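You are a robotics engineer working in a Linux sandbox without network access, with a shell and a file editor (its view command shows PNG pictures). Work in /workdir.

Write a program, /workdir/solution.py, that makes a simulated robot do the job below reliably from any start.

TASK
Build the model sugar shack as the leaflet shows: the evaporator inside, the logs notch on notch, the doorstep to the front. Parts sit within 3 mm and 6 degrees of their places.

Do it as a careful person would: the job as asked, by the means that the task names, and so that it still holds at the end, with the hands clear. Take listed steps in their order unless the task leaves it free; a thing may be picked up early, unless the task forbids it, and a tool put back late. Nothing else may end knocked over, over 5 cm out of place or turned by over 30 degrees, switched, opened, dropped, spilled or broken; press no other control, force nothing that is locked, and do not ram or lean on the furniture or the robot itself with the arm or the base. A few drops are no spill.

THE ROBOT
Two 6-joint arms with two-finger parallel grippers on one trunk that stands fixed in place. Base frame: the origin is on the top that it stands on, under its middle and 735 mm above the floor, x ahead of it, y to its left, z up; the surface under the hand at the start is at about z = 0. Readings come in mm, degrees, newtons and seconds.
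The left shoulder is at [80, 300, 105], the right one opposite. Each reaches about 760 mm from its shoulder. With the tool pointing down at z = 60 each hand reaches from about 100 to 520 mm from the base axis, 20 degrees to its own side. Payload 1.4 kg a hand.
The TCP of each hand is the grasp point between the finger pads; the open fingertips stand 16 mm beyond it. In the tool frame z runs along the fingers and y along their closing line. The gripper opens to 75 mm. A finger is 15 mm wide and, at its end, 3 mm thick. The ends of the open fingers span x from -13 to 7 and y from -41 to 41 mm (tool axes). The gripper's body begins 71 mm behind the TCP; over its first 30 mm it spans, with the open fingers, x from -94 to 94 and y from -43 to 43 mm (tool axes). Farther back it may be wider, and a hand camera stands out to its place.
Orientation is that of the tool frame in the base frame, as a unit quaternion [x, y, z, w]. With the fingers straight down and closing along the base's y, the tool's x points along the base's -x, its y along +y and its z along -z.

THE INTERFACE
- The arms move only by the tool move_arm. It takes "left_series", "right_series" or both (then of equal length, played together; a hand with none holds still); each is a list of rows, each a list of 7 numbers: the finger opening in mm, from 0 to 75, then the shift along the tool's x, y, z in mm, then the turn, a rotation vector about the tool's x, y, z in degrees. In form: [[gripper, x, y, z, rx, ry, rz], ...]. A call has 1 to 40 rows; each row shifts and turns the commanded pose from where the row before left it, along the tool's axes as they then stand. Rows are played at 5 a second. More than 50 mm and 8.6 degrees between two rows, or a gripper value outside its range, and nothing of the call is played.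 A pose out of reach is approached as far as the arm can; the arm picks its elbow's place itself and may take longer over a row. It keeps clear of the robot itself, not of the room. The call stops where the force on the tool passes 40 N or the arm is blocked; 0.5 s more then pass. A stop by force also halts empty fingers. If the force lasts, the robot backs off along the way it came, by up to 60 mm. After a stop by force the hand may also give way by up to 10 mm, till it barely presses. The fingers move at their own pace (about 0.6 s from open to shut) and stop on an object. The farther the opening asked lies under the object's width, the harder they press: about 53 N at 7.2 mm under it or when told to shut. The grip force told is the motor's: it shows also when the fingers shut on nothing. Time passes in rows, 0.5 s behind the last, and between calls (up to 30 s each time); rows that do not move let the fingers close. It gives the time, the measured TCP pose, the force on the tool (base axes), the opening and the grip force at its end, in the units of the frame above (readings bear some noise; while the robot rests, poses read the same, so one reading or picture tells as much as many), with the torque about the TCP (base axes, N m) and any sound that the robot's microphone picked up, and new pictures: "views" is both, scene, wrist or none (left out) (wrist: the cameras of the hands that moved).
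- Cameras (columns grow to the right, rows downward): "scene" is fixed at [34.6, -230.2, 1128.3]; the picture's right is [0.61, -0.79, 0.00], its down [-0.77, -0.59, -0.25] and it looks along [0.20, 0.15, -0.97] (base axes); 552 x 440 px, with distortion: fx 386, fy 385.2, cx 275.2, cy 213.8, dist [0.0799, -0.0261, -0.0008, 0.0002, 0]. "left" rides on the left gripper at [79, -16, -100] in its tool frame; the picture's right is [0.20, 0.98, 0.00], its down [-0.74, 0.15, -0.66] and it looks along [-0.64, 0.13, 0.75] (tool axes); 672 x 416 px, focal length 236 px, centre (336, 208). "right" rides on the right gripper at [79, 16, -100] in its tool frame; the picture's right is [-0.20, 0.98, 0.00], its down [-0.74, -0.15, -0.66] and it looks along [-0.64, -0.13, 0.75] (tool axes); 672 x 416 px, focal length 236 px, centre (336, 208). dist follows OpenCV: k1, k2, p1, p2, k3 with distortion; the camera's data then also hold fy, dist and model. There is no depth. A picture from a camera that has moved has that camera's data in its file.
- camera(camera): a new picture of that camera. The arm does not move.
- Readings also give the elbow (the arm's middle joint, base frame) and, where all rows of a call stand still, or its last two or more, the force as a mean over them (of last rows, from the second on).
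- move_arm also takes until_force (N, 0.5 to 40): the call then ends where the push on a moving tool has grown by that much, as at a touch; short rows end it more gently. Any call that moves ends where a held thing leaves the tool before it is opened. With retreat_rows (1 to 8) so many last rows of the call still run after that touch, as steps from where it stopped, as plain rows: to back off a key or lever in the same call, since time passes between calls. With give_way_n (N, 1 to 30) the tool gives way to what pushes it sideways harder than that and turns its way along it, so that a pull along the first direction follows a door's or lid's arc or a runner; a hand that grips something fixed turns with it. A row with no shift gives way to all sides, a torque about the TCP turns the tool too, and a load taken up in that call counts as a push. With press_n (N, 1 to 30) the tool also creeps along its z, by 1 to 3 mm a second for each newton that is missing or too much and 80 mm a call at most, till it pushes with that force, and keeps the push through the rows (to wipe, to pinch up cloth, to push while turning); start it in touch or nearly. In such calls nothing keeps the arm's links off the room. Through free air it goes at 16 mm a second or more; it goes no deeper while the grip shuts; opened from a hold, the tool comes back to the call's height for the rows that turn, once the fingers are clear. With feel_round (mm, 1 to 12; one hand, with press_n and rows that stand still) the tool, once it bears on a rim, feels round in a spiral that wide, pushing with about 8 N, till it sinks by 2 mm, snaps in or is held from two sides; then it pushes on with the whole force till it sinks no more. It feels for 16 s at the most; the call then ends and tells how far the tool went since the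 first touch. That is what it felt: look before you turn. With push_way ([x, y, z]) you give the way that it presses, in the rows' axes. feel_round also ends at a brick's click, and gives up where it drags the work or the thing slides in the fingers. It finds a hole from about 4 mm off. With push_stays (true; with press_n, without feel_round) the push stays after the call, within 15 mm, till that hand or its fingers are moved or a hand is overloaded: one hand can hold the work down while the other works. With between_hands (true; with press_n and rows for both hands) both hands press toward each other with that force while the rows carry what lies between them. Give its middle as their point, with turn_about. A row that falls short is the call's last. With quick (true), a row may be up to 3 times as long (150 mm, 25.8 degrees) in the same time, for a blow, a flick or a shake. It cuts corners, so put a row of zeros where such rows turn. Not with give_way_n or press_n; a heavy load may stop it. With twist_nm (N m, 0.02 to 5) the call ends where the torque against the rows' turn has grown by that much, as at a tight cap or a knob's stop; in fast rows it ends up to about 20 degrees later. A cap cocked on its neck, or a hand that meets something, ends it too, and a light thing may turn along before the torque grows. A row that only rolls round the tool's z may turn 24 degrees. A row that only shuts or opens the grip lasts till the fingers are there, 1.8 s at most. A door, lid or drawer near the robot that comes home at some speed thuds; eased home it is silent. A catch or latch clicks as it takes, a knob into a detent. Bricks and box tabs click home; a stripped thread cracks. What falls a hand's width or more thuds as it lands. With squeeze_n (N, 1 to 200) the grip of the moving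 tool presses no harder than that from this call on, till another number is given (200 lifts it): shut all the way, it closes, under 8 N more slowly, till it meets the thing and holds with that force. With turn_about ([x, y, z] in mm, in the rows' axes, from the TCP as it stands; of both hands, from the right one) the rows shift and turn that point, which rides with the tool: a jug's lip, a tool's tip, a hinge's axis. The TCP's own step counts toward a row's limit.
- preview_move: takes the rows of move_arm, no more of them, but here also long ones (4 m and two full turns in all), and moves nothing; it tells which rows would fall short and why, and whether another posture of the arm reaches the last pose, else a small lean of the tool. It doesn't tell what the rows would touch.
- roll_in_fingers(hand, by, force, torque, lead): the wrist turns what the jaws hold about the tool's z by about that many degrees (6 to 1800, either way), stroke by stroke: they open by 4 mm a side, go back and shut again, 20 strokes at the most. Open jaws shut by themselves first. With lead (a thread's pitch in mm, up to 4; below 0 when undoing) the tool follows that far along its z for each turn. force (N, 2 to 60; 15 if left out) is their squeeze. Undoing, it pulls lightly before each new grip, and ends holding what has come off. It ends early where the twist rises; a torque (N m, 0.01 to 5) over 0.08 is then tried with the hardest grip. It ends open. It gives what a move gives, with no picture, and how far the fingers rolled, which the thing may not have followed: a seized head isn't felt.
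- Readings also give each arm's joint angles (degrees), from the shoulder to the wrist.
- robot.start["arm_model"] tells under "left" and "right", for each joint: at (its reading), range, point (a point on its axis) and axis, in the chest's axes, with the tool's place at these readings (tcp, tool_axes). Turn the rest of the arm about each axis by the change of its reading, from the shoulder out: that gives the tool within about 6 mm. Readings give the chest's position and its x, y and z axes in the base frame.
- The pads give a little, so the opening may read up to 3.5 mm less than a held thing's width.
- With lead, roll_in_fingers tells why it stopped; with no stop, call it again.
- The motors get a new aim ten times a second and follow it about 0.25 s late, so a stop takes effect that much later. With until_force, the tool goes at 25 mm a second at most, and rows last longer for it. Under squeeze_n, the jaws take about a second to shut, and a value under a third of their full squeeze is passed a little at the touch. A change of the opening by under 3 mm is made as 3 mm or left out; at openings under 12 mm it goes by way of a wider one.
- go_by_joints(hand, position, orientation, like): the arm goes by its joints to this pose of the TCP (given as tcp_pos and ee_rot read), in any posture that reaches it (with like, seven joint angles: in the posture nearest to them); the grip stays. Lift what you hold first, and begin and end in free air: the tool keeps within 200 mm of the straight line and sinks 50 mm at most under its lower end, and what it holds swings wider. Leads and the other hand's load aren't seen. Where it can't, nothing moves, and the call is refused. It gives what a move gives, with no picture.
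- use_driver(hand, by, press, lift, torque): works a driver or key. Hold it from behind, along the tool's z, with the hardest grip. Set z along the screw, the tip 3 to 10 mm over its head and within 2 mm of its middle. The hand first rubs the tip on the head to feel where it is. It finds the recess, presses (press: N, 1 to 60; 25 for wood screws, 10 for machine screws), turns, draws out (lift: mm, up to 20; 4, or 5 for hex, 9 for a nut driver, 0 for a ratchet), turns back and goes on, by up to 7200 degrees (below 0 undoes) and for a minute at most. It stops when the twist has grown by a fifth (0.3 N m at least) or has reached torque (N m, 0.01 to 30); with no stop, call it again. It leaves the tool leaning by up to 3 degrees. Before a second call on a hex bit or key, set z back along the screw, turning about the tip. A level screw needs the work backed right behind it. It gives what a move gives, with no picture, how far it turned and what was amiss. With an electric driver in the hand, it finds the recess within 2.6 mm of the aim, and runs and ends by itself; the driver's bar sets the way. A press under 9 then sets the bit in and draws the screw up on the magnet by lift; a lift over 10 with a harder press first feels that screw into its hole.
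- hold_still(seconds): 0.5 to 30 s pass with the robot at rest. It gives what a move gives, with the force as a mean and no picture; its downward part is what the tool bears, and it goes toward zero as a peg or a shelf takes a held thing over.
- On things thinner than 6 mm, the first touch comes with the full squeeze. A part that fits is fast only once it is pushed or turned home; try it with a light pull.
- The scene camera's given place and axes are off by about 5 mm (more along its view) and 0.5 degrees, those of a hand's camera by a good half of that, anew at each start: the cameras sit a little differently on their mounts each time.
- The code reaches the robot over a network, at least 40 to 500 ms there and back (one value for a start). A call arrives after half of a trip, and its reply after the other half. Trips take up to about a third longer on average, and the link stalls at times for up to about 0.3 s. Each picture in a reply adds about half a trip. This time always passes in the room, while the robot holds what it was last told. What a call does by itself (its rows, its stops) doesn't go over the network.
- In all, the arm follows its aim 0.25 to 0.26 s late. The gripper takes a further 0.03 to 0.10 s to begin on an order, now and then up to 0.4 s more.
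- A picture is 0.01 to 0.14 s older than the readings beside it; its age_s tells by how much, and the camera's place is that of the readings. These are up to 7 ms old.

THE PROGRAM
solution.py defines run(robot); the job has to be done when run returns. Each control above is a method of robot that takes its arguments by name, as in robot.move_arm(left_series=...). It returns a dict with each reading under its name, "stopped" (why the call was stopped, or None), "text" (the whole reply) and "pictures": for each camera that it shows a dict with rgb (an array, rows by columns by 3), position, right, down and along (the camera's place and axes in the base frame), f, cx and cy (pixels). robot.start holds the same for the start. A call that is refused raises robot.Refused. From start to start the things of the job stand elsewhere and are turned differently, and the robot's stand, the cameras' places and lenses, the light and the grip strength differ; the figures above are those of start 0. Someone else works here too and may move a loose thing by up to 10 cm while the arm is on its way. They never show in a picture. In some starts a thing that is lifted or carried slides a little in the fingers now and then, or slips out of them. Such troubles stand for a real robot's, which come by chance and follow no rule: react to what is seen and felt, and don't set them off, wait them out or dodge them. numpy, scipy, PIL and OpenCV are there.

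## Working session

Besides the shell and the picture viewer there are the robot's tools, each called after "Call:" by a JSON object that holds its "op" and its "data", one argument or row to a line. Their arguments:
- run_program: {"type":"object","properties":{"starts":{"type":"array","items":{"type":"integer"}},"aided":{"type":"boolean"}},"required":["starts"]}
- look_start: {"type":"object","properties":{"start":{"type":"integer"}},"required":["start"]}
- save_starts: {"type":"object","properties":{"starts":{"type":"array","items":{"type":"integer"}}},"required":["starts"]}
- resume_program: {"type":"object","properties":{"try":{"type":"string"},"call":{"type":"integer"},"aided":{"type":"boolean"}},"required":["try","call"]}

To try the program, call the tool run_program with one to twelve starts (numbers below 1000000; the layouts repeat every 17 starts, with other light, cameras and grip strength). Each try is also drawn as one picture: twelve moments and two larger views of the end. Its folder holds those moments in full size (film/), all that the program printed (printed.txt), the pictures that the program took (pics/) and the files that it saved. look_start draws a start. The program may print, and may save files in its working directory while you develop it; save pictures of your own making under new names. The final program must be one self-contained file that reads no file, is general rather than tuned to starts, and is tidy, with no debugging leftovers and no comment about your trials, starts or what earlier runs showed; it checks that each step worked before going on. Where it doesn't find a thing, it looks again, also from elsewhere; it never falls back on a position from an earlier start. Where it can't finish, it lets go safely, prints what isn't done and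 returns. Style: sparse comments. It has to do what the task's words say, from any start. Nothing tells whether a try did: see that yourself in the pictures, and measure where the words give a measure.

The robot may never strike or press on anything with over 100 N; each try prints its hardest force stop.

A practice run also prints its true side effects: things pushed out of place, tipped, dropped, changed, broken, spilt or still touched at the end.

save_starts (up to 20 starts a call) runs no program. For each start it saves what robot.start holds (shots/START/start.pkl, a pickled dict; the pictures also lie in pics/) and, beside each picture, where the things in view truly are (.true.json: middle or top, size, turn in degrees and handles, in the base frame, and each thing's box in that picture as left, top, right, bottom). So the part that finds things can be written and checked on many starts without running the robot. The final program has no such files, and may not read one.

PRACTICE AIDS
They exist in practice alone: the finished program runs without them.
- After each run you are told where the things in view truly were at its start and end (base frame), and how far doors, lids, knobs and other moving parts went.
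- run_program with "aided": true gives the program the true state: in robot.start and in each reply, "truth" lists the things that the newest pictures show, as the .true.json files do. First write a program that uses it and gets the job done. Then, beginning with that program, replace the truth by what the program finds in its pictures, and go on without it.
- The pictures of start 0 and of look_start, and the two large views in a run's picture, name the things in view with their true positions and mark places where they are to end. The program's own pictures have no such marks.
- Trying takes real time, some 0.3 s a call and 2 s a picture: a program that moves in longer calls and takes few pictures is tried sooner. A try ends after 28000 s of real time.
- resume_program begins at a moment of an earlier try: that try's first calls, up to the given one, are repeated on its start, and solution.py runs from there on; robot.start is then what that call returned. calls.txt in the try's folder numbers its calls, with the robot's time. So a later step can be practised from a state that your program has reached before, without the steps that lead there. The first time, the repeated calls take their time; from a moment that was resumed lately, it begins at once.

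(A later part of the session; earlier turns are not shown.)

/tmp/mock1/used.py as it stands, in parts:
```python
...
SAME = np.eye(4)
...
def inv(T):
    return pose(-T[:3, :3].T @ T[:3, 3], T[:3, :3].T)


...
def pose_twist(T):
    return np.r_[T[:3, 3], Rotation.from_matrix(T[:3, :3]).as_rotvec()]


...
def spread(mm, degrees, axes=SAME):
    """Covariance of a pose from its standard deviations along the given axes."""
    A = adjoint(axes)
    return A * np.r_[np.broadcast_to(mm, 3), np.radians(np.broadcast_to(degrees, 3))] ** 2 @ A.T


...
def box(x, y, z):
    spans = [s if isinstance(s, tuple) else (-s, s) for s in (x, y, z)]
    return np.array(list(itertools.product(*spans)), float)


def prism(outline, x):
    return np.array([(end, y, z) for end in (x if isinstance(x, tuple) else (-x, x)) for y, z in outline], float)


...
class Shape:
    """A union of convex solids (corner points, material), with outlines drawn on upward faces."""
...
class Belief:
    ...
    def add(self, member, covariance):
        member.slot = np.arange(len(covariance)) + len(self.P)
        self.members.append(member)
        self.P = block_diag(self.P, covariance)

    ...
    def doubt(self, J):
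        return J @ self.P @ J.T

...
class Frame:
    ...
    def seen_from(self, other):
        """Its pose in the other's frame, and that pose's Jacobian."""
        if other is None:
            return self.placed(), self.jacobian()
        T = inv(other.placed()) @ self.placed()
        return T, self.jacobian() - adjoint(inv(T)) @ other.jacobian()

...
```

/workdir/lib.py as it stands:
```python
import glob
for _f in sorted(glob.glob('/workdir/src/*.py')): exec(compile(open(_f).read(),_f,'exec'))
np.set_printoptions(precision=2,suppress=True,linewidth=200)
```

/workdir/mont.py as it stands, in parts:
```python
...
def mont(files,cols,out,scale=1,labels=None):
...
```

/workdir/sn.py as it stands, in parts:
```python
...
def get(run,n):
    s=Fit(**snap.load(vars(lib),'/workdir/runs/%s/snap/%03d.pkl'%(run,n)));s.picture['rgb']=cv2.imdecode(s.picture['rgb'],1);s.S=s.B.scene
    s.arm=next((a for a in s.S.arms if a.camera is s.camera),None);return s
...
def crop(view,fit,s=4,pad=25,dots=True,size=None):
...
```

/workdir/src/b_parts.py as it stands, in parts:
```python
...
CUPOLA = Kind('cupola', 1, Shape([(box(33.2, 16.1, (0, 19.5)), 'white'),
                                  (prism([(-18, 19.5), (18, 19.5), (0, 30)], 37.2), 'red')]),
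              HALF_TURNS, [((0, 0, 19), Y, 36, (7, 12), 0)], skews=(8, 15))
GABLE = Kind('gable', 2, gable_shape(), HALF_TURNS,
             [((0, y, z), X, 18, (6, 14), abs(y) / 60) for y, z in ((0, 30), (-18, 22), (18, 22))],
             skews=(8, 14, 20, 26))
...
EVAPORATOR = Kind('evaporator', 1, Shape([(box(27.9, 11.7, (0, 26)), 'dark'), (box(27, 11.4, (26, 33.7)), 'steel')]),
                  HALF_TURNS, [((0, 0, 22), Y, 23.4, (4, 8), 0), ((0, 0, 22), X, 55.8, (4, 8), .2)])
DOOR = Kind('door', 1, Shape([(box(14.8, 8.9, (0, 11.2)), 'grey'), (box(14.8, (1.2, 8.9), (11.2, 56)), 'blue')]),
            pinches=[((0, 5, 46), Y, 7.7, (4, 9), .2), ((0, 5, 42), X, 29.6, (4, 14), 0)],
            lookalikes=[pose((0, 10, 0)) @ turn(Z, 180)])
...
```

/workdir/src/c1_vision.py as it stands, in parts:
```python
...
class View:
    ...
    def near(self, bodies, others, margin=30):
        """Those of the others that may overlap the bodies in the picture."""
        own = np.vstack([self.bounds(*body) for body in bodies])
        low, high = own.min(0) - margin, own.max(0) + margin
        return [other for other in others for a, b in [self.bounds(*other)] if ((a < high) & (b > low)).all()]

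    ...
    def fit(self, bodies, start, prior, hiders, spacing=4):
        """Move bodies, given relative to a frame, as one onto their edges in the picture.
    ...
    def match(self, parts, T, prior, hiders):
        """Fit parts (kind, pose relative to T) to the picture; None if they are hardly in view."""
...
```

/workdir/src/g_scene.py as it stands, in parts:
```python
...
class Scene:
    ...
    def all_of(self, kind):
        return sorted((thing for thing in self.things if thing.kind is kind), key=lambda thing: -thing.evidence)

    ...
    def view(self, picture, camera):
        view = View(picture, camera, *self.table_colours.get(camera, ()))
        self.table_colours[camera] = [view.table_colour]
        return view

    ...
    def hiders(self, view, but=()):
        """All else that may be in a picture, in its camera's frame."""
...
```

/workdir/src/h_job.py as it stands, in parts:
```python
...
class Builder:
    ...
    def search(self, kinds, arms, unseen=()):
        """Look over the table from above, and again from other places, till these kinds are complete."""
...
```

View /workdir/start0/pics/000_scene.png

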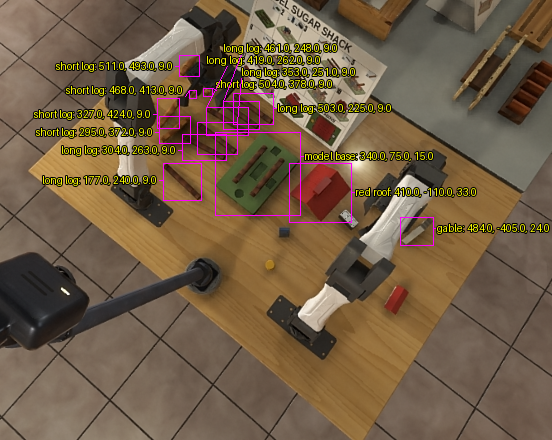

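View /workdir/runs/016_start0/film.png

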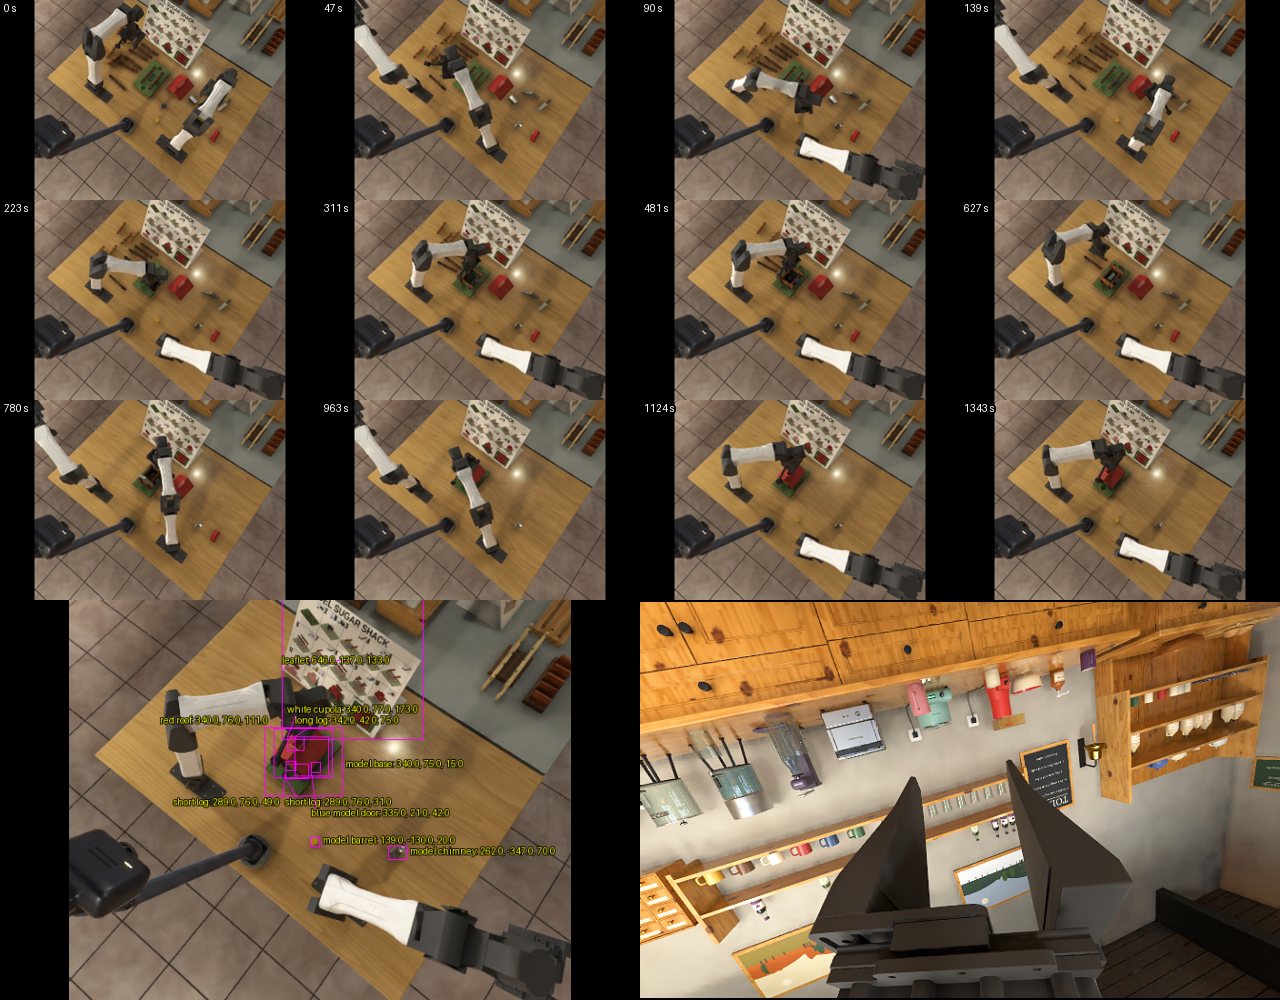

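```bash
cd /workdir && grep -n "STEP 17" -A60 runs/016_start2/trace.txt | grep -v nudge | cut -c1-220 | head -40; grep -n "STEP 17" -A60 runs/016_start4/trace.txt | grep "look #" | cut -c1-120 | head; grep -n "STEP 17" -A60 runs/016_start0/trace.txt | grep "look #" | cut -c1-120 | head -5;  grep -n "STEP 17" -A60 runs/016_start7/trace.txt | grep "look #" | cut -c1-120 | head -5; cat mont.py
```

```text
1080:STEP 17 cupola t1146 call 855
1081- PLAN cupola left cost 0.7 at [233.  69.   0.] grasp [-2.  0. 22.] w 36 36.0 tilt 30 spot None cpu 0.0
1083-  travel left t1150 4 to [232.  71.  50.] q [ 49. -10. 132.  28.  77. -18.] err [ 0.21  0.5  -1.45]
1084-  grip 56.0 -> 56.0 0.0
1085-  look #125 left call 859 shift [-0.97 -0.95 -0.02  0.21 -0.12  0.01] cup0.92 bar0.97 chi0.91 + [] - [] ? []
1092-  grip 26 -> 35.2 50.3
1097-       held fit m0.80 n166 px0.00 tool-axes shift [-0.79  0.16  0.41 -0.03 -0.84  0.26] belief shift [-0.41  0.1   0.17 -0.03 -0.48  0.2 ]
1098-       held fit m0.80 n166 px0.00 tool-axes shift [-0.81  0.18  0.44 -0.05 -0.84  0.3 ] belief shift [-0.41  0.1   0.17 -0.03 -0.48  0.2 ]
1099-  look #126 left call 871 shift [ 0.05  0.14 -0.1   0.05 -0.05  0.04] bar0.97 chi0.89 cup0.80 + [] - [] ? []
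1100- PUT call 871
1102-  travel left t1169 4 to [371. 148. 178.] q [ 19.  12.  80.  77.  62. -63.] err [-0.06  0.76 -1.56]
1103-       held fit m0.83 n166 px0.14 tool-axes shift [-0.12 -0.04  0.01  0.03 -0.2  -0.01] belief shift [0. 0. 0. 0. 0. 0.]
1104-       held fit m0.84 n164 px0.15 tool-axes shift [-0.08 -0.06 -0.04  0.06 -0.18  0.01] belief shift [0. 0. 0. 0. 0. 0.]
1105-  look #127 left call 874 shift [ 0.07 -0.18  0.17 -0.18  0.06 -0.13] lea0.94 bas0.90 bar0.99 + [] - [] ? []
1106-       base shift rel tool [ 0.18  0.72 -0.18  0.18 -0.06  0.12]
1108-       held fit m0.83 n166 px0.15 tool-axes shift [-0.06 -0.06 -0.08  0.06 -0.18  0.02] belief shift [0. 0. 0. 0. 0. 0.]
1109-       held fit m0.84 n164 px0.15 tool-axes shift [-0.07 -0.08 -0.08  0.11 -0.19  0.04] belief shift [0. 0. 0. 0. 0. 0.]
1110-  look #128 left call 876 shift [ 0.54  0.55 -0.66  0.03  0.05  0.06] lea0.93 bas0.96 bar1.00 + [] - [] ? []
1111-       base shift rel tool [-0.39 -0.66  0.67 -0.03 -0.05 -0.06]
1123-  LOWER False err [-0.27  0.07  6.21 -0.23 -0.43  0.06]
1125-       held fit m0.81 n166 px0.09 tool-axes shift [-0.25 -0.03  0.12  0.05 -0.28  0.02] belief shift [0. 0. 0. 0. 0. 0.]
1126-       held fit m0.81 n165 px0.09 tool-axes shift [-0.25 -0.04  0.11  0.08 -0.28  0.03] belief shift [0. 0. 0. 0. 0. 0.]
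1127-  look #129 left call 889 shift [ 0.45 -0.34  1.37 -0.07 -0.08 -0.03] lea0.88 bas0.96 bar0.98 + [] - [] ? []
1128-       base shift rel tool [-0.66  0.53 -1.37  0.07  0.08  0.03]
--
1183:STEP 17 cupola t1228 call 933
1184- PUT call 933
1186-  travel left t1230 1 to [371. 148. 180.] q [ 19.  11.  80.  77.  62. -63.] err [-0.16  0.2   1.04]
1187-       held fit m0.84 n166 px0.17 tool-axes shift [-0.15 -0.06  0.   -0.   -0.28 -0.02] belief shift [0. 0. 0. 0. 0. 0.]
1188-       held fit m0.84 n164 px0.19 tool-axes shift [-0.13 -0.08 -0.04 -0.   -0.27 -0.03] belief shift [0. 0. 0. 0. 0. 0.]
1189-  look #132 left call 936 shift [ 0.12  0.4  -0.16  0.04 -0.02  0.04] lea0.91 bas0.96 bar0.98 + [] - [] ? []
1190-       base shift rel tool [-0.18 -0.54  0.17 -0.04  0.03 -0.04]
1192-       held fit m0.87 n166 px0.13 tool-axes shift [-0.22 -0.05  0.07  0.03 -0.31 -0.02] belief shift [0. 0. 0. 0. 0. 0.]
1193-       held fit m0.87 n165 px0.14 tool-axes shift [-0.21 -0.06  0.06  0.04 -0.31 -0.02] belief shift [0. 0. 0. 0. 0. 0.]
1194-  look #133 left call 938 shift [ 0.45  0.44 -0.62 -0.05 -0.02  0.06] lea0.96 bas0.99 bar0.96 + [] - [] ? []
1195-       base shift rel tool [-0.47 -0.31  0.62  0.05  0.02 -0.07]
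1211-  LOWER False err [-0.27 -0.24  5.87 -0.3  -0.2   0.12]
1213-       held fit m0.86 n165 px0.16 tool-axes shift [-0.18 -0.06  0.01  0.01 -0.31 -0.03] belief shift [0. 0. 0. 0. 0. 0.]
1214-       held fit m0.87 n164 px0.18 tool-axes shift [-0.15 -0.09 -0.03  0.03 -0.3  -0.02] belief shift [0. 0. 0. 0. 0. 0.]
1215-  look #134 left call 955 shift [ 0.08 -0.07  0.45 -0.02 -0.   -0.04] lea0.85 bas0.99 bar1.00 + [] - [] ? []
1095-  look #113 right call 865 shift [ 0.77 -0.72  0.48  0.02 -0.13  0.11] lea0.98 cup0.97 bar0.98 chi1.00 + [] - [] ? 
1107-  look #114 right call 876 shift [-0.13 -0.09 -0.08  0.05 -0.02 -0.05] lea0.98 bar1.00 cup0.92 + [] - [] ? []
1113-  look #115 right call 879 shift [-1.17  0.26 -0.59 -0.21 -0.08  0.1 ] bas0.96 bar0.90 + [] - [] ? []
1118-  look #116 right call 881 shift [-0.17  0.21  0.01  0.08  0.09  0.03] lea0.82 bas0.97 bar0.95 + [] - [] ? []
1138-  look #117 right call 897 shift [-0.11  0.58  1.5   0.08 -0.04  0.08] lea0.83 bas0.99 bar0.83 + [] - [] ? []
1194-  look #120 right call 938 shift [ 0.28 -0.11  0.23 -0.03  0.01 -0.09] lea0.81 bas0.99 bar0.93 + [] - [] ? []
1199-  look #121 right call 940 shift [ 0.02  0.45 -0.44 -0.02 -0.1   0.08] lea0.85 bas0.99 bar0.95 + [] - [] ? []
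1220-  look #122 right call 957 shift [-0.04  0.44  0.81 -0.08  0.04  0.1 ] lea0.85 bas0.99 bar0.95 + [] - [] ? []
1241-  look #123 right call 974 shift [ 0.2   0.24  0.11  0.03  0.02 -0.02] lea0.88 bas0.97 bar0.82 + [] - [] ? []
1312-  look #127 right call 1033 shift [-0.57  0.47  0.07  0.14  0.16  0.31] lea0.93 bar0.98 + [] - [] ? []
946-  look #99 right call 730 shift [-0.04 -0.92  0.03 -0.14  0.21 -0.02] cup0.85 chi0.87 + [] - [] ? []
960-  look #100 right call 742 shift [ 0.65  0.41 -0.14  0.01  0.04  0.07] chi0.84 cup0.72 + [] - [] ? []
966-  look #101 right call 745 shift [-0.27  0.33 -0.   -0.2  -0.33 -0.16] bas1.00 + [] - [] ? []
971-  look #102 right call 747 shift [-0.43  0.65 -0.26 -0.02 -0.05  0.05] bas0.98 + [] - [] ? []
987-  look #103 right call 759 shift [ 0.33  0.12  0.74 -0.01 -0.08  0.04] bas1.00 cup0.73 + [] - [] ? []
1011-  look #104 left call 797 shift [ 0.5  -1.31  0.74  0.17  0.08 -0.28] lea1.00 bas0.84 cup0.94 + [] - [] ? []
1025-  look #105 left call 808 shift [ 0.12  0.21 -0.92 -0.15 -0.02 -0.09] lea1.00 bas0.90 cup0.84 + [] - [] ? []
1032-  look #106 left call 811 shift [-0.86  0.61 -0.25 -0.02 -0.01  0.3 ] lea0.87 bas0.98 bar0.97 chi0.96 cup0.86 + [] 
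1038-  look #107 left call 814 shift [-0.06 -0.04 -0.1   0.07  0.01 -0.  ] lea0.91 bas0.97 bar0.96 chi0.92 + [] - [] ? [
1056-  look #108 left call 828 shift [ 0.24 -0.24  0.52  0.12  0.12  0.04] lea0.91 bas0.99 bar0.95 chi0.94 + [] - [] ? [
import cv2,numpy as np,sys
def mont(files,cols,out,scale=1,labels=None):
    ims=[cv2.imread(f) if isinstance(f,str) else f for f in files]
    if scale!=1: ims=[cv2.resize(i,None,fx=scale,fy=scale,interpolation=cv2.INTER_CUBIC if scale>1 else cv2.INTER_AREA) for i in ims]
    h=max(i.shape[0] for i in ims);w=max(i.shape[1] for i in ims)
    rows=(len(ims)+cols-1)//cols
    M=np.zeros((h*rows,w*cols,3),np.uint8)
    for k,i in enumerate(ims):
        i=i.copy()
        if labels: cv2.putText(i,str(labels[k]),(3,14),0,0.5,(0,255,255),1)
        M[k//cols*h:k//cols*h+i.shape[0],k%cols*w:k%cols*w+i.shape[1]]=i
    cv2.imwrite(out,M)
if __name__=='__main__':
    mont(sys.argv[4:],int(sys.argv[2]),sys.argv[1],float(sys.argv[3]),[f.split('/')[-1][:-4] for f in sys.argv[4:]])
def crop(f,x0,y0,x1,y1,s=4,flip=True,gain=1):
    im=cv2.imread(f)
    if flip: im=im[::-1,::-1]
    im=(255*(im/255.)**(1/gain)).astype(np.uint8)
    return cv2.resize(im[y0:y1,x0:x1],None,fx=s,fy=s,interpolation=cv2.INTER_CUBIC)
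```

```bash
cd /workdir && cat > t30.py <<'E'
from sn import *
import sys
ims=[]
for run,n in [('016_start2',125),('016_start2',126),('016_start4',113),('016_start4',114),('016_start7',120),('016_start0',100),('016_start0',105),('016_start0',99)]:
    s=get(run,n);v=s.S.view(s.picture,s.camera);t=s.S.all_of(CUPOLA)[0]
    f=s.S.match(v,t,spread(1,1));ims.append(crop(v,f,size=400,pad=10))
mont(ims,4,'view/a.png')
E
python3 t30.py
```

```text
(no output)
```

View /workdir/view/a.png

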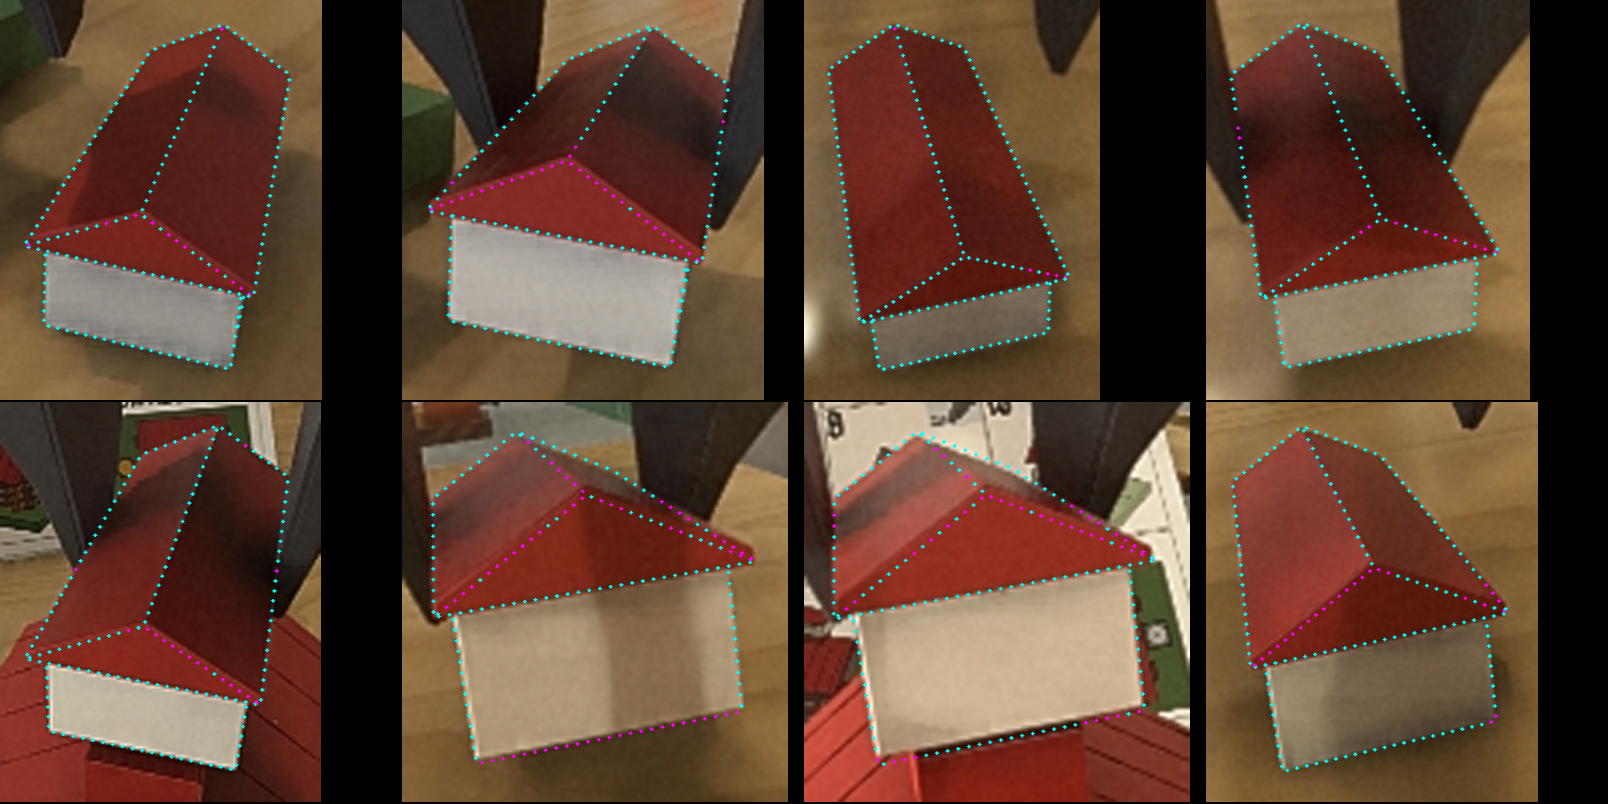

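```bash
cd /workdir && cat > tune.py <<'E'
"refine shape parameters on the close looks of a run"
from sn import *
import sys,re,glob
from multiprocessing import Pool
def looks(pat,short,per=6):
    out=[]
    for d in sorted(glob.glob(f'runs/{pat}*')):
        L=[];step=None
        for l in open(d+'/trace.txt'):
            if l.startswith('STEP'): step=l.split()[2][:3]
            if 'look #' in l and step==short: L.append(int(re.search(r'#(\d+)',l)[1]))
        L=L[:3]+L[3::max(1,len(L)//3)];out+=[(d[5:],n) for n in L[:per]]
    return out
def load(items,kind):
    out=[]
    for run,n in items:
        s=get(run,n);v=s.S.view(s.picture,s.camera)
        for t in s.S.all_of(kind):
            if t.parent is not None and t.parent is not s.arm.tool: continue
            T,J=t.seen_from(v.camera)
            if np.linalg.norm(T[:3,3])>220: continue
            prior=s.S.belief.doubt(J)+spread(.7,.5);H=v.near([(kind.shape,T)],s.S.hiders(v,[t]),80)
            f=v.fit([(kind.shape,SAME)],T,prior,H,3)
            if f and f.match>.6 and f.count>60: out.append((v,T,prior,H,f.frame,(run,n,t.parent is not None)))
    return out
def one(a):
    p,i=a;v,T,prior,H,F,_=DATA[i];f=v.fit([(SHAPE(*p),SAME)],T,prior,H,3)
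    if not f: return 0,0
    d=pose_twist(inv(T)@f.frame)
    return f.score-.001*d@np.linalg.solve(prior,d),f.match
def tune(shape,p,data,steps=(.8,.4,.2)):
    global DATA,SHAPE
    DATA,SHAPE=data,cache(shape);p=list(p)
    with Pool(2) as pool:
        ev=lambda p:np.mean(pool.map(one,[(tuple(p),i) for i in range(len(data))]),0)
        best=ev(p);print(len(data),'views',np.round(p,2),best.round(3),flush=True)
        for st in steps:
            for k in range(len(p)):
                for sg in (1,-1):
                    gain=False
                    while True:
                        q=list(p);q[k]+=sg*st
                        try: e=ev(q)
                        except Exception: break
                        if e[0]>best[0]+.0003: p,best,gain=q,e,True
                        else: break
                    if gain: break
            print(np.round(p,2),'%.4f %.3f'%tuple(best),flush=True)
    return p
def show(shape,data,out,n=8):
    ims=[]
    for v,T,prior,H,F,_ in data[::max(1,len(data)//n)][:n]: ims.append(crop(v,v.fit([(shape,SAME)],T,prior,H,3),size=400,pad=10))
    mont(ims,4,out)
E
cat > t31.py <<'E'
from tune import *
def shape(bx,by,bz,w,e,h,l): return Shape([(box(bx,by,(0,bz)),'white'),(prism([(-w,bz),(w,bz),(w,bz+e),(0,h),(-w,bz+e)],l),'red')])
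D=load(looks('016','cup'),CUPOLA)
p=tune(shape,[33.2,16.1,19.5,18,.9,30.5,37.2],D);show(shape(*p),D,'view/a.png')
E
time python3 t31.py
```

```text
28 views [33.2 16.1 19.5 18.   0.9 30.5 37.2] [0.5  0.92]
[32.4 16.1 19.5 18.   1.7 31.3 36.4] 0.5197 0.949
[32.4 16.1 19.1 18.   1.7 30.9 36. ] 0.5307 0.967
[32.4 16.3 18.9 18.   1.7 30.9 36. ] 0.5385 0.971
real	0m23.784s
user	0m39.273s
sys	0m0.258s
```

View /workdir/view/a.png

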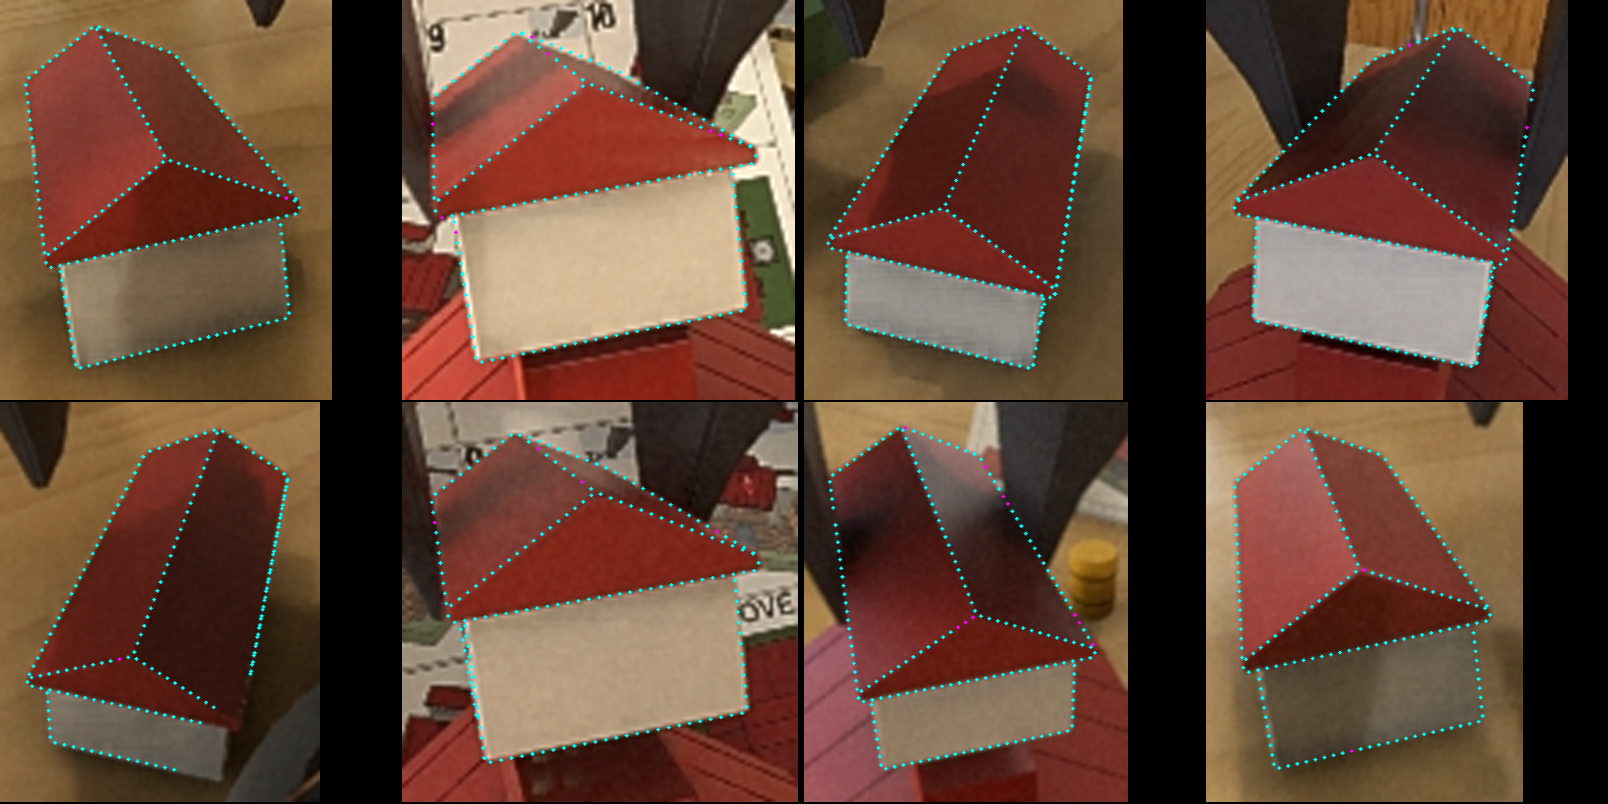

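```bash
cd /workdir && python3 - <<'E'
import json,glob,collections
S=collections.defaultdict(set)
for f in glob.glob('shots/*/pics/*.true.json')+glob.glob('shots/*/*.true.json'):
    d=json.load(open(f))
    for t in (d if isinstance(d,list) else d.get('things',[])):
        S[t['name']].add(json.dumps({k:v for k,v in t.items() if k in('size','size_mm')}))
        last=t
print(last)
for k,v in S.items(): print(k,list(v)[:4])
E
cat > t32.py <<'E'
from tune import *
def shape(bx,by,bz,w,e,h,l): return Shape([(box(bx,by,(0,bz)),'white'),(prism([(-w,bz),(w,bz),(w,bz+e),(0,h),(-w,bz+e)],l),'red')])
D=load(looks('016','cup'),CUPOLA)
p=tune(shape,[32.4,16.3,19,18,1.9,31,36],D,(.4,.2,.1))
def shape(a,b,h,c,d,H): return Shape([(box(a,b,(0,h)),'dark'),(box(c,d,(h,H)),'steel')])
D=load(looks('016','eva'),EVAPORATOR)
p=tune(shape,[27.9,11.7,26,27,11.4,33.7],D);show(shape(*p),D,'view/a.png',12)
E
time python3 t32.py
```

```text
{'name': 'red roof', 'centre': [464.0, -102.0, 33.0], 'size': [138.0, 128.0, 66.0], 'yaw': -87.0, 'tilt': 0, 'foot_top_z': [0.0, 66.0], 'box': [0, 152, 22, 168]}
model base ['{"size": [224.0, 148.0, 31.0]}']
short log ['{"size": [110.0, 18.0, 18.0]}']
long log ['{"size": [150.0, 18.0, 18.0]}']
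gable ['{"size": [18.0, 110.0, 49.0]}']
red roof ['{"size": [138.0, 128.0, 66.0]}']
white cupola ['{"size": [74.0, 36.0, 30.0]}']
28 views [32.4 16.3 19.  18.   1.9 31.  36. ] [0.54 0.97]
[32.4 16.3 19.  18.   1.9 31.  36. ] 0.5368 0.969
[32.4 16.3 19.  18.   1.9 30.8 36. ] 0.5373 0.969
[32.4 16.3 18.9 18.   1.9 30.8 36. ] 0.5387 0.970
34 views [27.9 11.7 26.  27.  11.4 33.7] [0.37 0.91]
[27.1 11.7 26.  27.  11.4 33.7] 0.3726 0.914
[27.5 11.7 26.  27.  11.8 33.7] 0.3785 0.915
[27.5 11.7 26.  27.2 11.8 33.7] 0.3791 0.911
real	0m32.095s
user	0m53.387s
sys	0m0.455s
```

View /workdir/view/a.png

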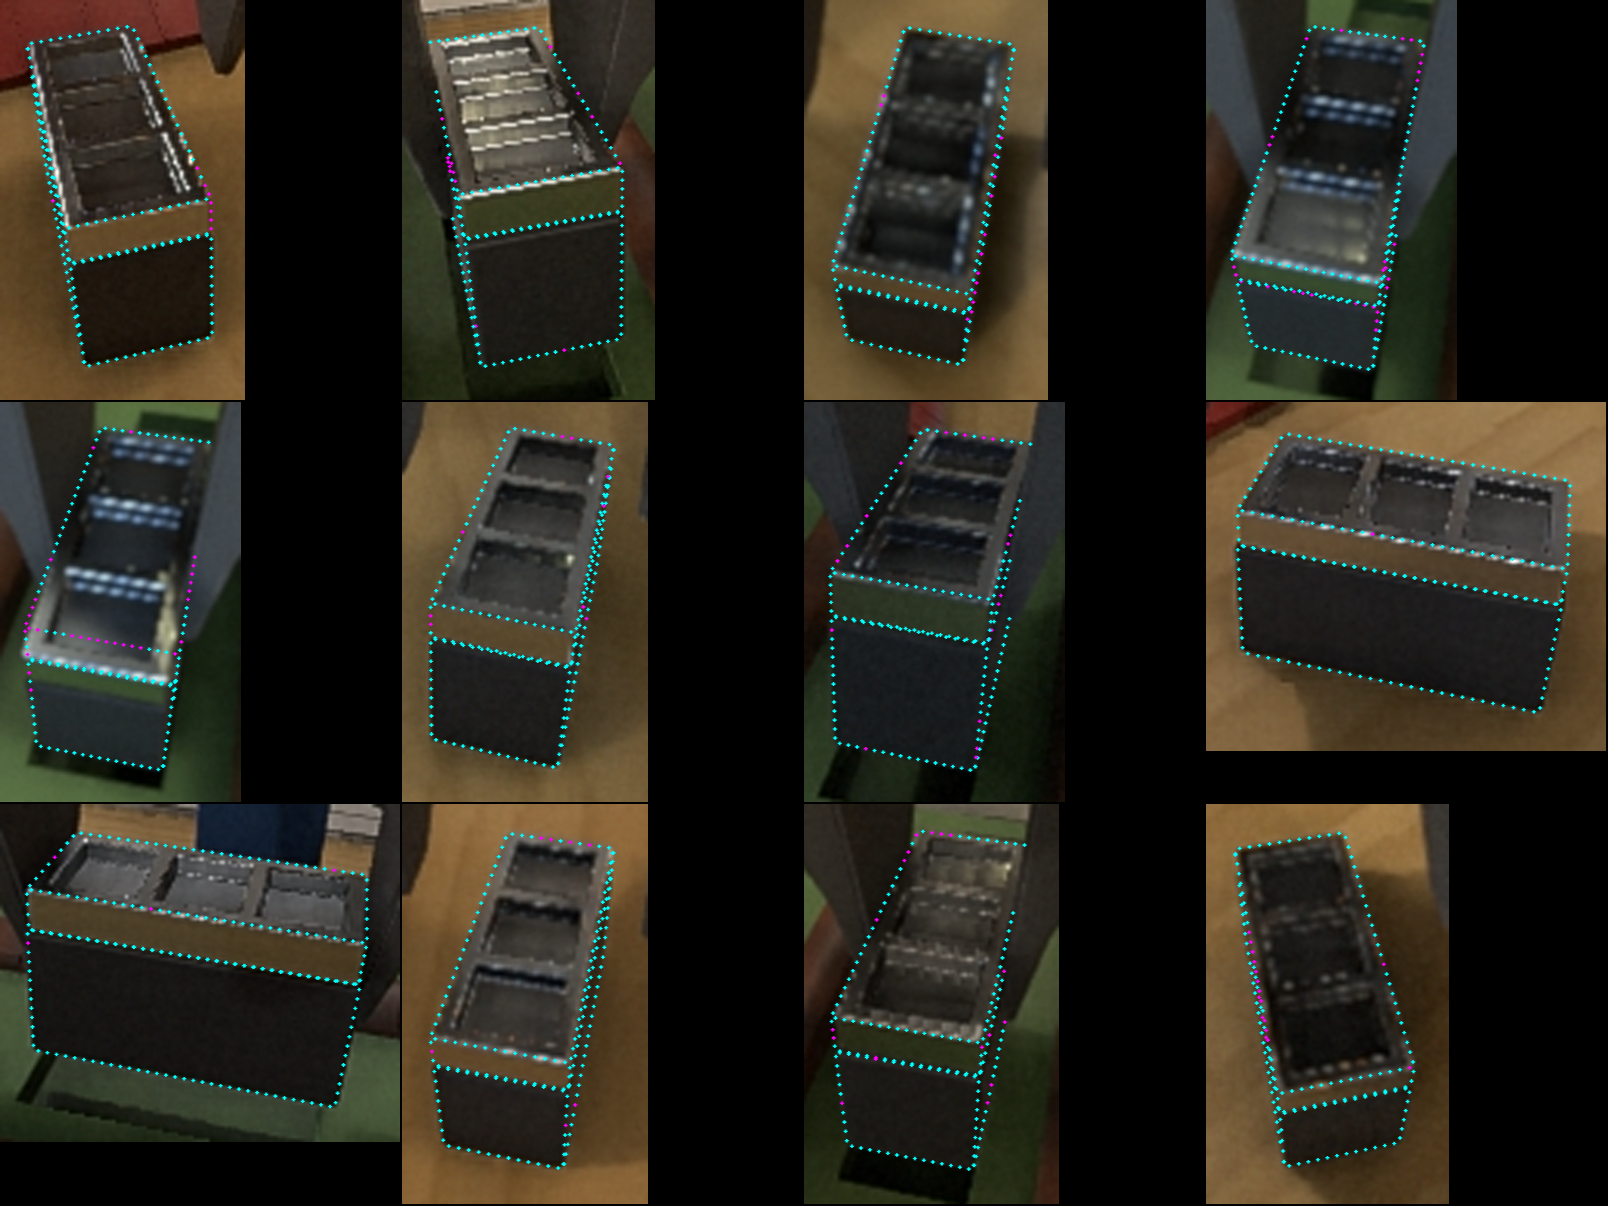

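```bash
cd /workdir && cat > t32.py <<'E'
from tune import *
def shape(bx,by,bz,e,w,h): return Shape([(box(bx,by,(0,bz)),'white'),(prism([(-w,bz),(w,bz),(w,bz+e),(0,h),(-w,bz+e)],37),'red')])
D=load(looks('016','cup'),CUPOLA)
p=tune(shape,[33.2,16.3,19,1.9,18,30.5],D,(.4,.2,.1))
def shape(a,b,h,y0,H,y1,a2): return Shape([(box(a,b,(0,h)),'grey'),(box(a2,(y0,y1),(h,H)),'blue')])
D=load(looks('016','doo'),DOOR)
p=tune(shape,[14.8,8.9,11.2,1.2,56,8.9,14.8],D,(.4,.2));show(shape(*p),D,'view/a.png',8)
def shape(t,w,e,h,n0,n1,d):
    solids = [prism([(-w, d), (w, d), (w, e), (0, h), (-w, e)], t), box(t, n0, (0, d)),box(t, (n1, w), (0, d)), box(t, (-w, -n1), (0, d))]
    return Shape([(points, 'grey') for points in solids])
D=load(looks('016','gab',8),GABLE)
p=tune(shape,[9,55,10.5,49,24,44,4.5],D,(.4,.2));show(shape(*p),D,'view/b.png',8)
E
time python3 t32.py; python3 mont.py view/c.png 1 0.9 view/a.png view/b.png
```

```text
28 views [33.2 16.3 19.   1.9 18.  30.5] [0.54 0.97]
[33.2 16.3 18.6  1.9 18.  30.5] 0.5384 0.972
[33.6 16.3 18.6  1.9 18.  30.5] 0.5437 0.971
[33.7 16.3 18.6  1.9 18.  30.4] 0.5447 0.970
30 views [14.8  8.9 11.2  1.2 56.   8.9 14.8] [0.47 0.94]
[14.8  9.3 10.8  1.2 55.2  8.5 15.2] 0.5028 0.960
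[15.   8.7 10.6  1.4 55.8  8.5 15.2] 0.5310 0.960
37 views [ 9.  55.  10.5 49.  24.  44.   4.5] [0.45 0.94]
[ 9.  55.8 10.5 49.4 24.4 44.   3.7] 0.4554 0.953
[ 8.8 55.4 10.7 48.8 24.4 44.   3.5] 0.4639 0.960
real	0m46.755s
user	1m20.858s
sys	0m0.545s
```

View /workdir/view/c.png

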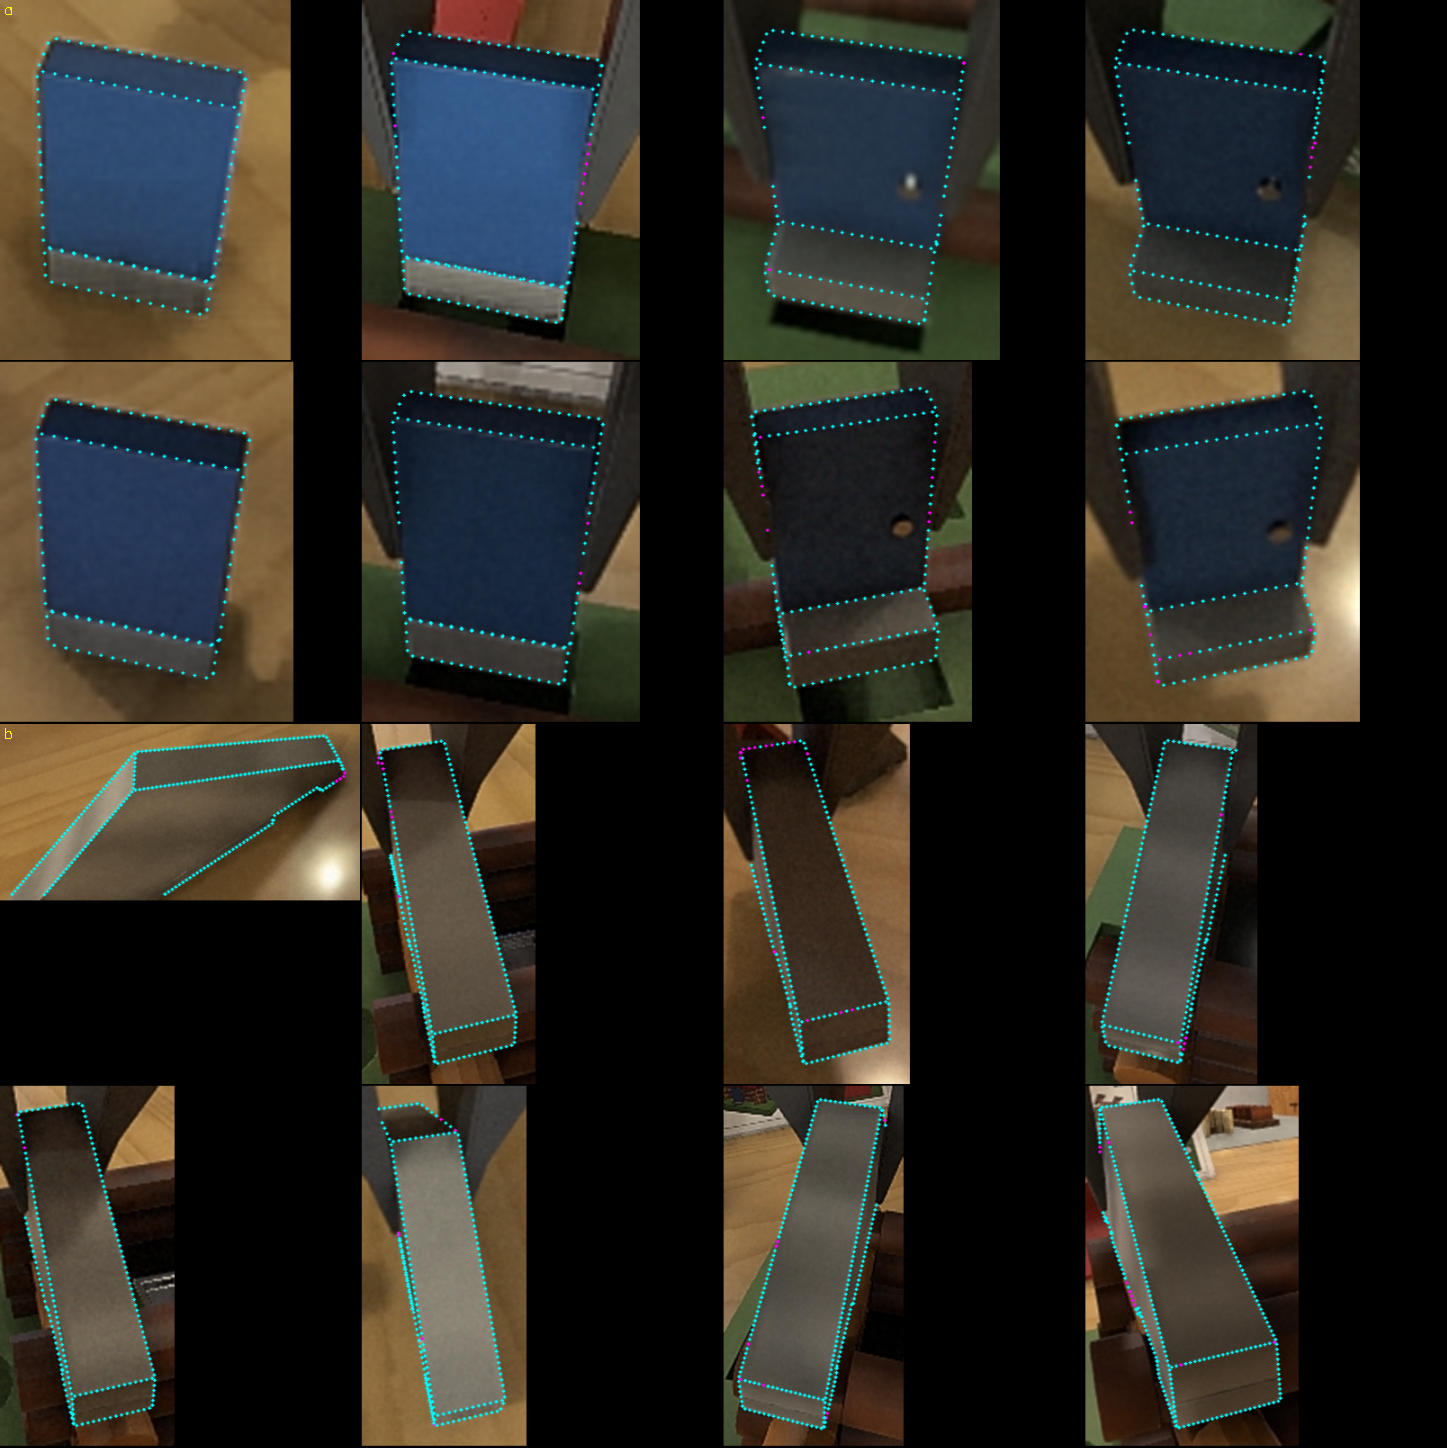

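```bash
cd /workdir && awk '/STEP 14/,/STEP 15/' runs/016_start4/trace.txt | grep -v "base shift" | sed 's/dq \[.*//; s/  */ /g' | cut -c1-170 | sed -n 14,75p
```

```text
 nudge z34.9 err [-0.62 0.96 -0.03 0.2 0.31 0.1 ] 
 nudge z39.6 err [-0.43 0.11 -0.22 0.13 0.27 0.03] 
 nudge z45.6 err [-0.64 0.63 0.15 0.17 0.28 0.07] 
 nudge z53.4 err [-0.05 0.93 0.25 0.21 0.36 0.08] 
 held fit m0.99 n147 px0.00 tool-axes shift [ 0.06 0.18 0.62 -0.17 -0.13 -0.06] belief shift [ 0.15 0.18 0.31 -0.18 -0.04 -0.04]
 look #85 right call 600 shift [-0.01 -1.11 0.29 -0.1 -0.12 -0.16] cup0.94 gab0.91 chi0.85 gab0.99 + [] - [] ? []
 PUT call 600
 nudge z129.6 err [-0.12 -0.34 0.27 0.26 -0.04 -0.3 ] 
 travel right t740 4 to [ 212. -112. 130.] q [-61. -5. 108. 77. 90. 76.] err [-0.12 -0.34 0.27]
 held fit m0.89 n149 px0.29 tool-axes shift [-0.18 0. -0.13 -0.03 -0.73 -0.01] belief shift [0. 0. 0. 0. 0. 0.]
 held fit m0.89 n150 px0.31 tool-axes shift [-0.19 -0.03 -0.12 -0.02 -0.74 0.03] belief shift [0. 0. 0. 0. 0. 0.]
 look #86 right call 603 shift [ 0.03 -0.71 -0.14 -0.02 0.02 -0.09] bar0.87 + [] - [] ? []
 nudge z123.3 err [ 0.09 0.87 -0.98 -0.08 -0.02 -0.06] 
 nudge z118.1 err [ 0.08 -0.13 -1.3 0.02 0. -0.2 ] 
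 held fit m0.91 n150 px0.27 tool-axes shift [-0.21 -0.01 -0.04 -0.03 -0.65 -0.02] belief shift [0. 0. 0. 0. 0. 0.]
 held fit m0.92 n150 px0.27 tool-axes shift [-0.22 -0.02 -0.02 -0.06 -0.66 -0.01] belief shift [0. 0. 0. 0. 0. 0.]
 look #87 right call 606 shift [-0.06 -0.17 0.13 -0. -0. 0. ] + [] - [] ? []
 nudge z115.1 err [-0.03 0.18 0.34 0.06 0.01 -0.05] 
 nudge z113.1 err [ 0.43 0.48 0.48 0.2 -0.11 -0.08] 
 nudge z111.1 err [ 0.15 0.44 0.57 0.13 -0.07 -0.02] 
 nudge z109.1 err [ 0.89 0.06 2.2 0.12 -0.15 -0.17] 
 nudge z107.6 err [ 0.77 0.25 3.15 0.06 -0.35 -0.08] 
 nudge z107.6 err [ 1.3 -0.4 3.03 -0.07 -0.48 -0.15] 
 LOWER False err [ 1.3 -0.4 3.03 -0.07 -0.48 -0.15]
 nudge z114.9 err [-0.82 -1.69 0.55 -0.23 0.35 -0.33] 
 nudge z118.1 err [-0.44 -0.41 0.1 -0.14 0.07 0.08] 
 held fit m0.91 n150 px0.27 tool-axes shift [-0.18 -0.01 -0.05 -0.03 -0.65 -0.03] belief shift [0. 0. 0. 0. 0. 0.]
 held fit m0.91 n150 px0.27 tool-axes shift [-0.2 -0. -0.03 -0.06 -0.66 -0.05] belief shift [0. 0. 0. 0. 0. 0.]
 look #88 right call 615 shift [-0.5 0.96 0.82 -0.21 0.01 -0.05] bas0.81 + [] - [] ? []
 nudge z116.6 err [ 0.31 1.12 0.34 0.02 -0.11 -0.06] 
 nudge z116.6 err [-0.39 -0.32 -0.12 0.18 -0.13 -0.01] 
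 nudge z115.1 err [ 0.47 1.48 -0.2 0.22 -0.13 0.02] 
 nudge z115.1 err [-0.18 -0.51 -0.25 -0.21 0.12 -0.09] 
 nudge z115.1 err [ 0.32 0.22 0.75 0.25 -0.15 -0.1 ] 
 nudge z115.1 err [-0.72 -0.58 0.23 -0.27 0.02 0.09] 
 nudge z115.1 err [-0.33 0.98 -0.78 0.13 0.27 -0.18] 
 nudge z115.1 err [-0.27 -1.07 0.21 -0.16 0.19 -0.1 ] 
 nudge z113.1 err [ 0.14 1.13 -0.13 0.37 0.01 -0.09] 
 nudge z111.1 err [ 0.53 1.01 1.66 0.24 -0.25 0.02] 
 nudge z109.1 err [ 0.88 0.62 3.02 0.04 -0.36 0.02] 
 nudge z109.1 err [ 1.04 0.2 2.96 0.24 -0.52 -0.02] 
 LOWER False err [ 1.04 0.2 4.46 0.24 -0.52 -0.02]
 nudge z114.9 err [-0.72 -1.97 -1.68 -0.36 0.09 0.02] 
 nudge z118.1 err [ 0.12 -0.38 -0.31 -0.32 0.07 0.02] 
 held fit m0.92 n149 px0.28 tool-axes shift [-0.2 -0. -0.07 -0.04 -0.66 -0.03] belief shift [0. 0. 0. 0. 0. 0.]
 look #89 right call 630 shift [ 0.04 0.06 0.06 0.03 -0.01 0.01] + [] - [] ? []
 nudge z115.1 err [ 0.66 0.59 0.4 0.36 -0.23 -0. ] 
 nudge z115.1 err [-0.45 -0.75 -0.96 -0.31 0.15 0.07] 
 nudge z115.1 err [ 0.08 0.5 -0.08 0.07 -0.05 0.1 ] 
 nudge z115.1 err [ 0.34 -0.11 0.14 0.04 -0.13 0.04] 
 nudge z115.1 err [ 0.13 -0.59 -0.68 -0.25 0.1 -0.02] 
 nudge z115.1 err [-0.33 -0.19 0.48 0.11 -0.08 0.1 ] 
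 nudge z113.1 err [ 0.58 0.45 -0.07 0.12 -0.09 -0.1 ] 
 nudge z111.1 err [ 0.2 0.88 1.65 0.16 -0.23 0.1 ] 
 nudge z109.1 err [ 0.51 0.49 3.16 0.14 -0.22 -0.01] 
 nudge z109.1 err [ 0.46 0.6 3.08 0.11 -0.19 0. ] 
 LOWER False err [ 0.46 0.6 4.58 0.11 -0.19 0. ]
 nudge z114.9 err [-0.71 -1.4 -1.31 -0.17 0.31 -0.1 ] 
 nudge z118.1 err [-0.52 0.34 1.5 -0.06 0.01 0.09] 
 held fit m0.90 n150 px0.28 tool-axes shift [-0.19 -0.02 -0.07 -0. -0.69 -0.01] belief shift [0. 0. 0. 0. 0. 0.]
 held fit m0.90 n150 px0.29 tool-axes shift [-0.21 -0.04 -0.05 0. -0.7 -0. ] belief shift [0. 0. 0. 0. 0. 0.]
 look #90 right call 643 shift [ 0.32 0.08 -0.04 0.08 -0.02 0.03] + [] - [] ? []
```

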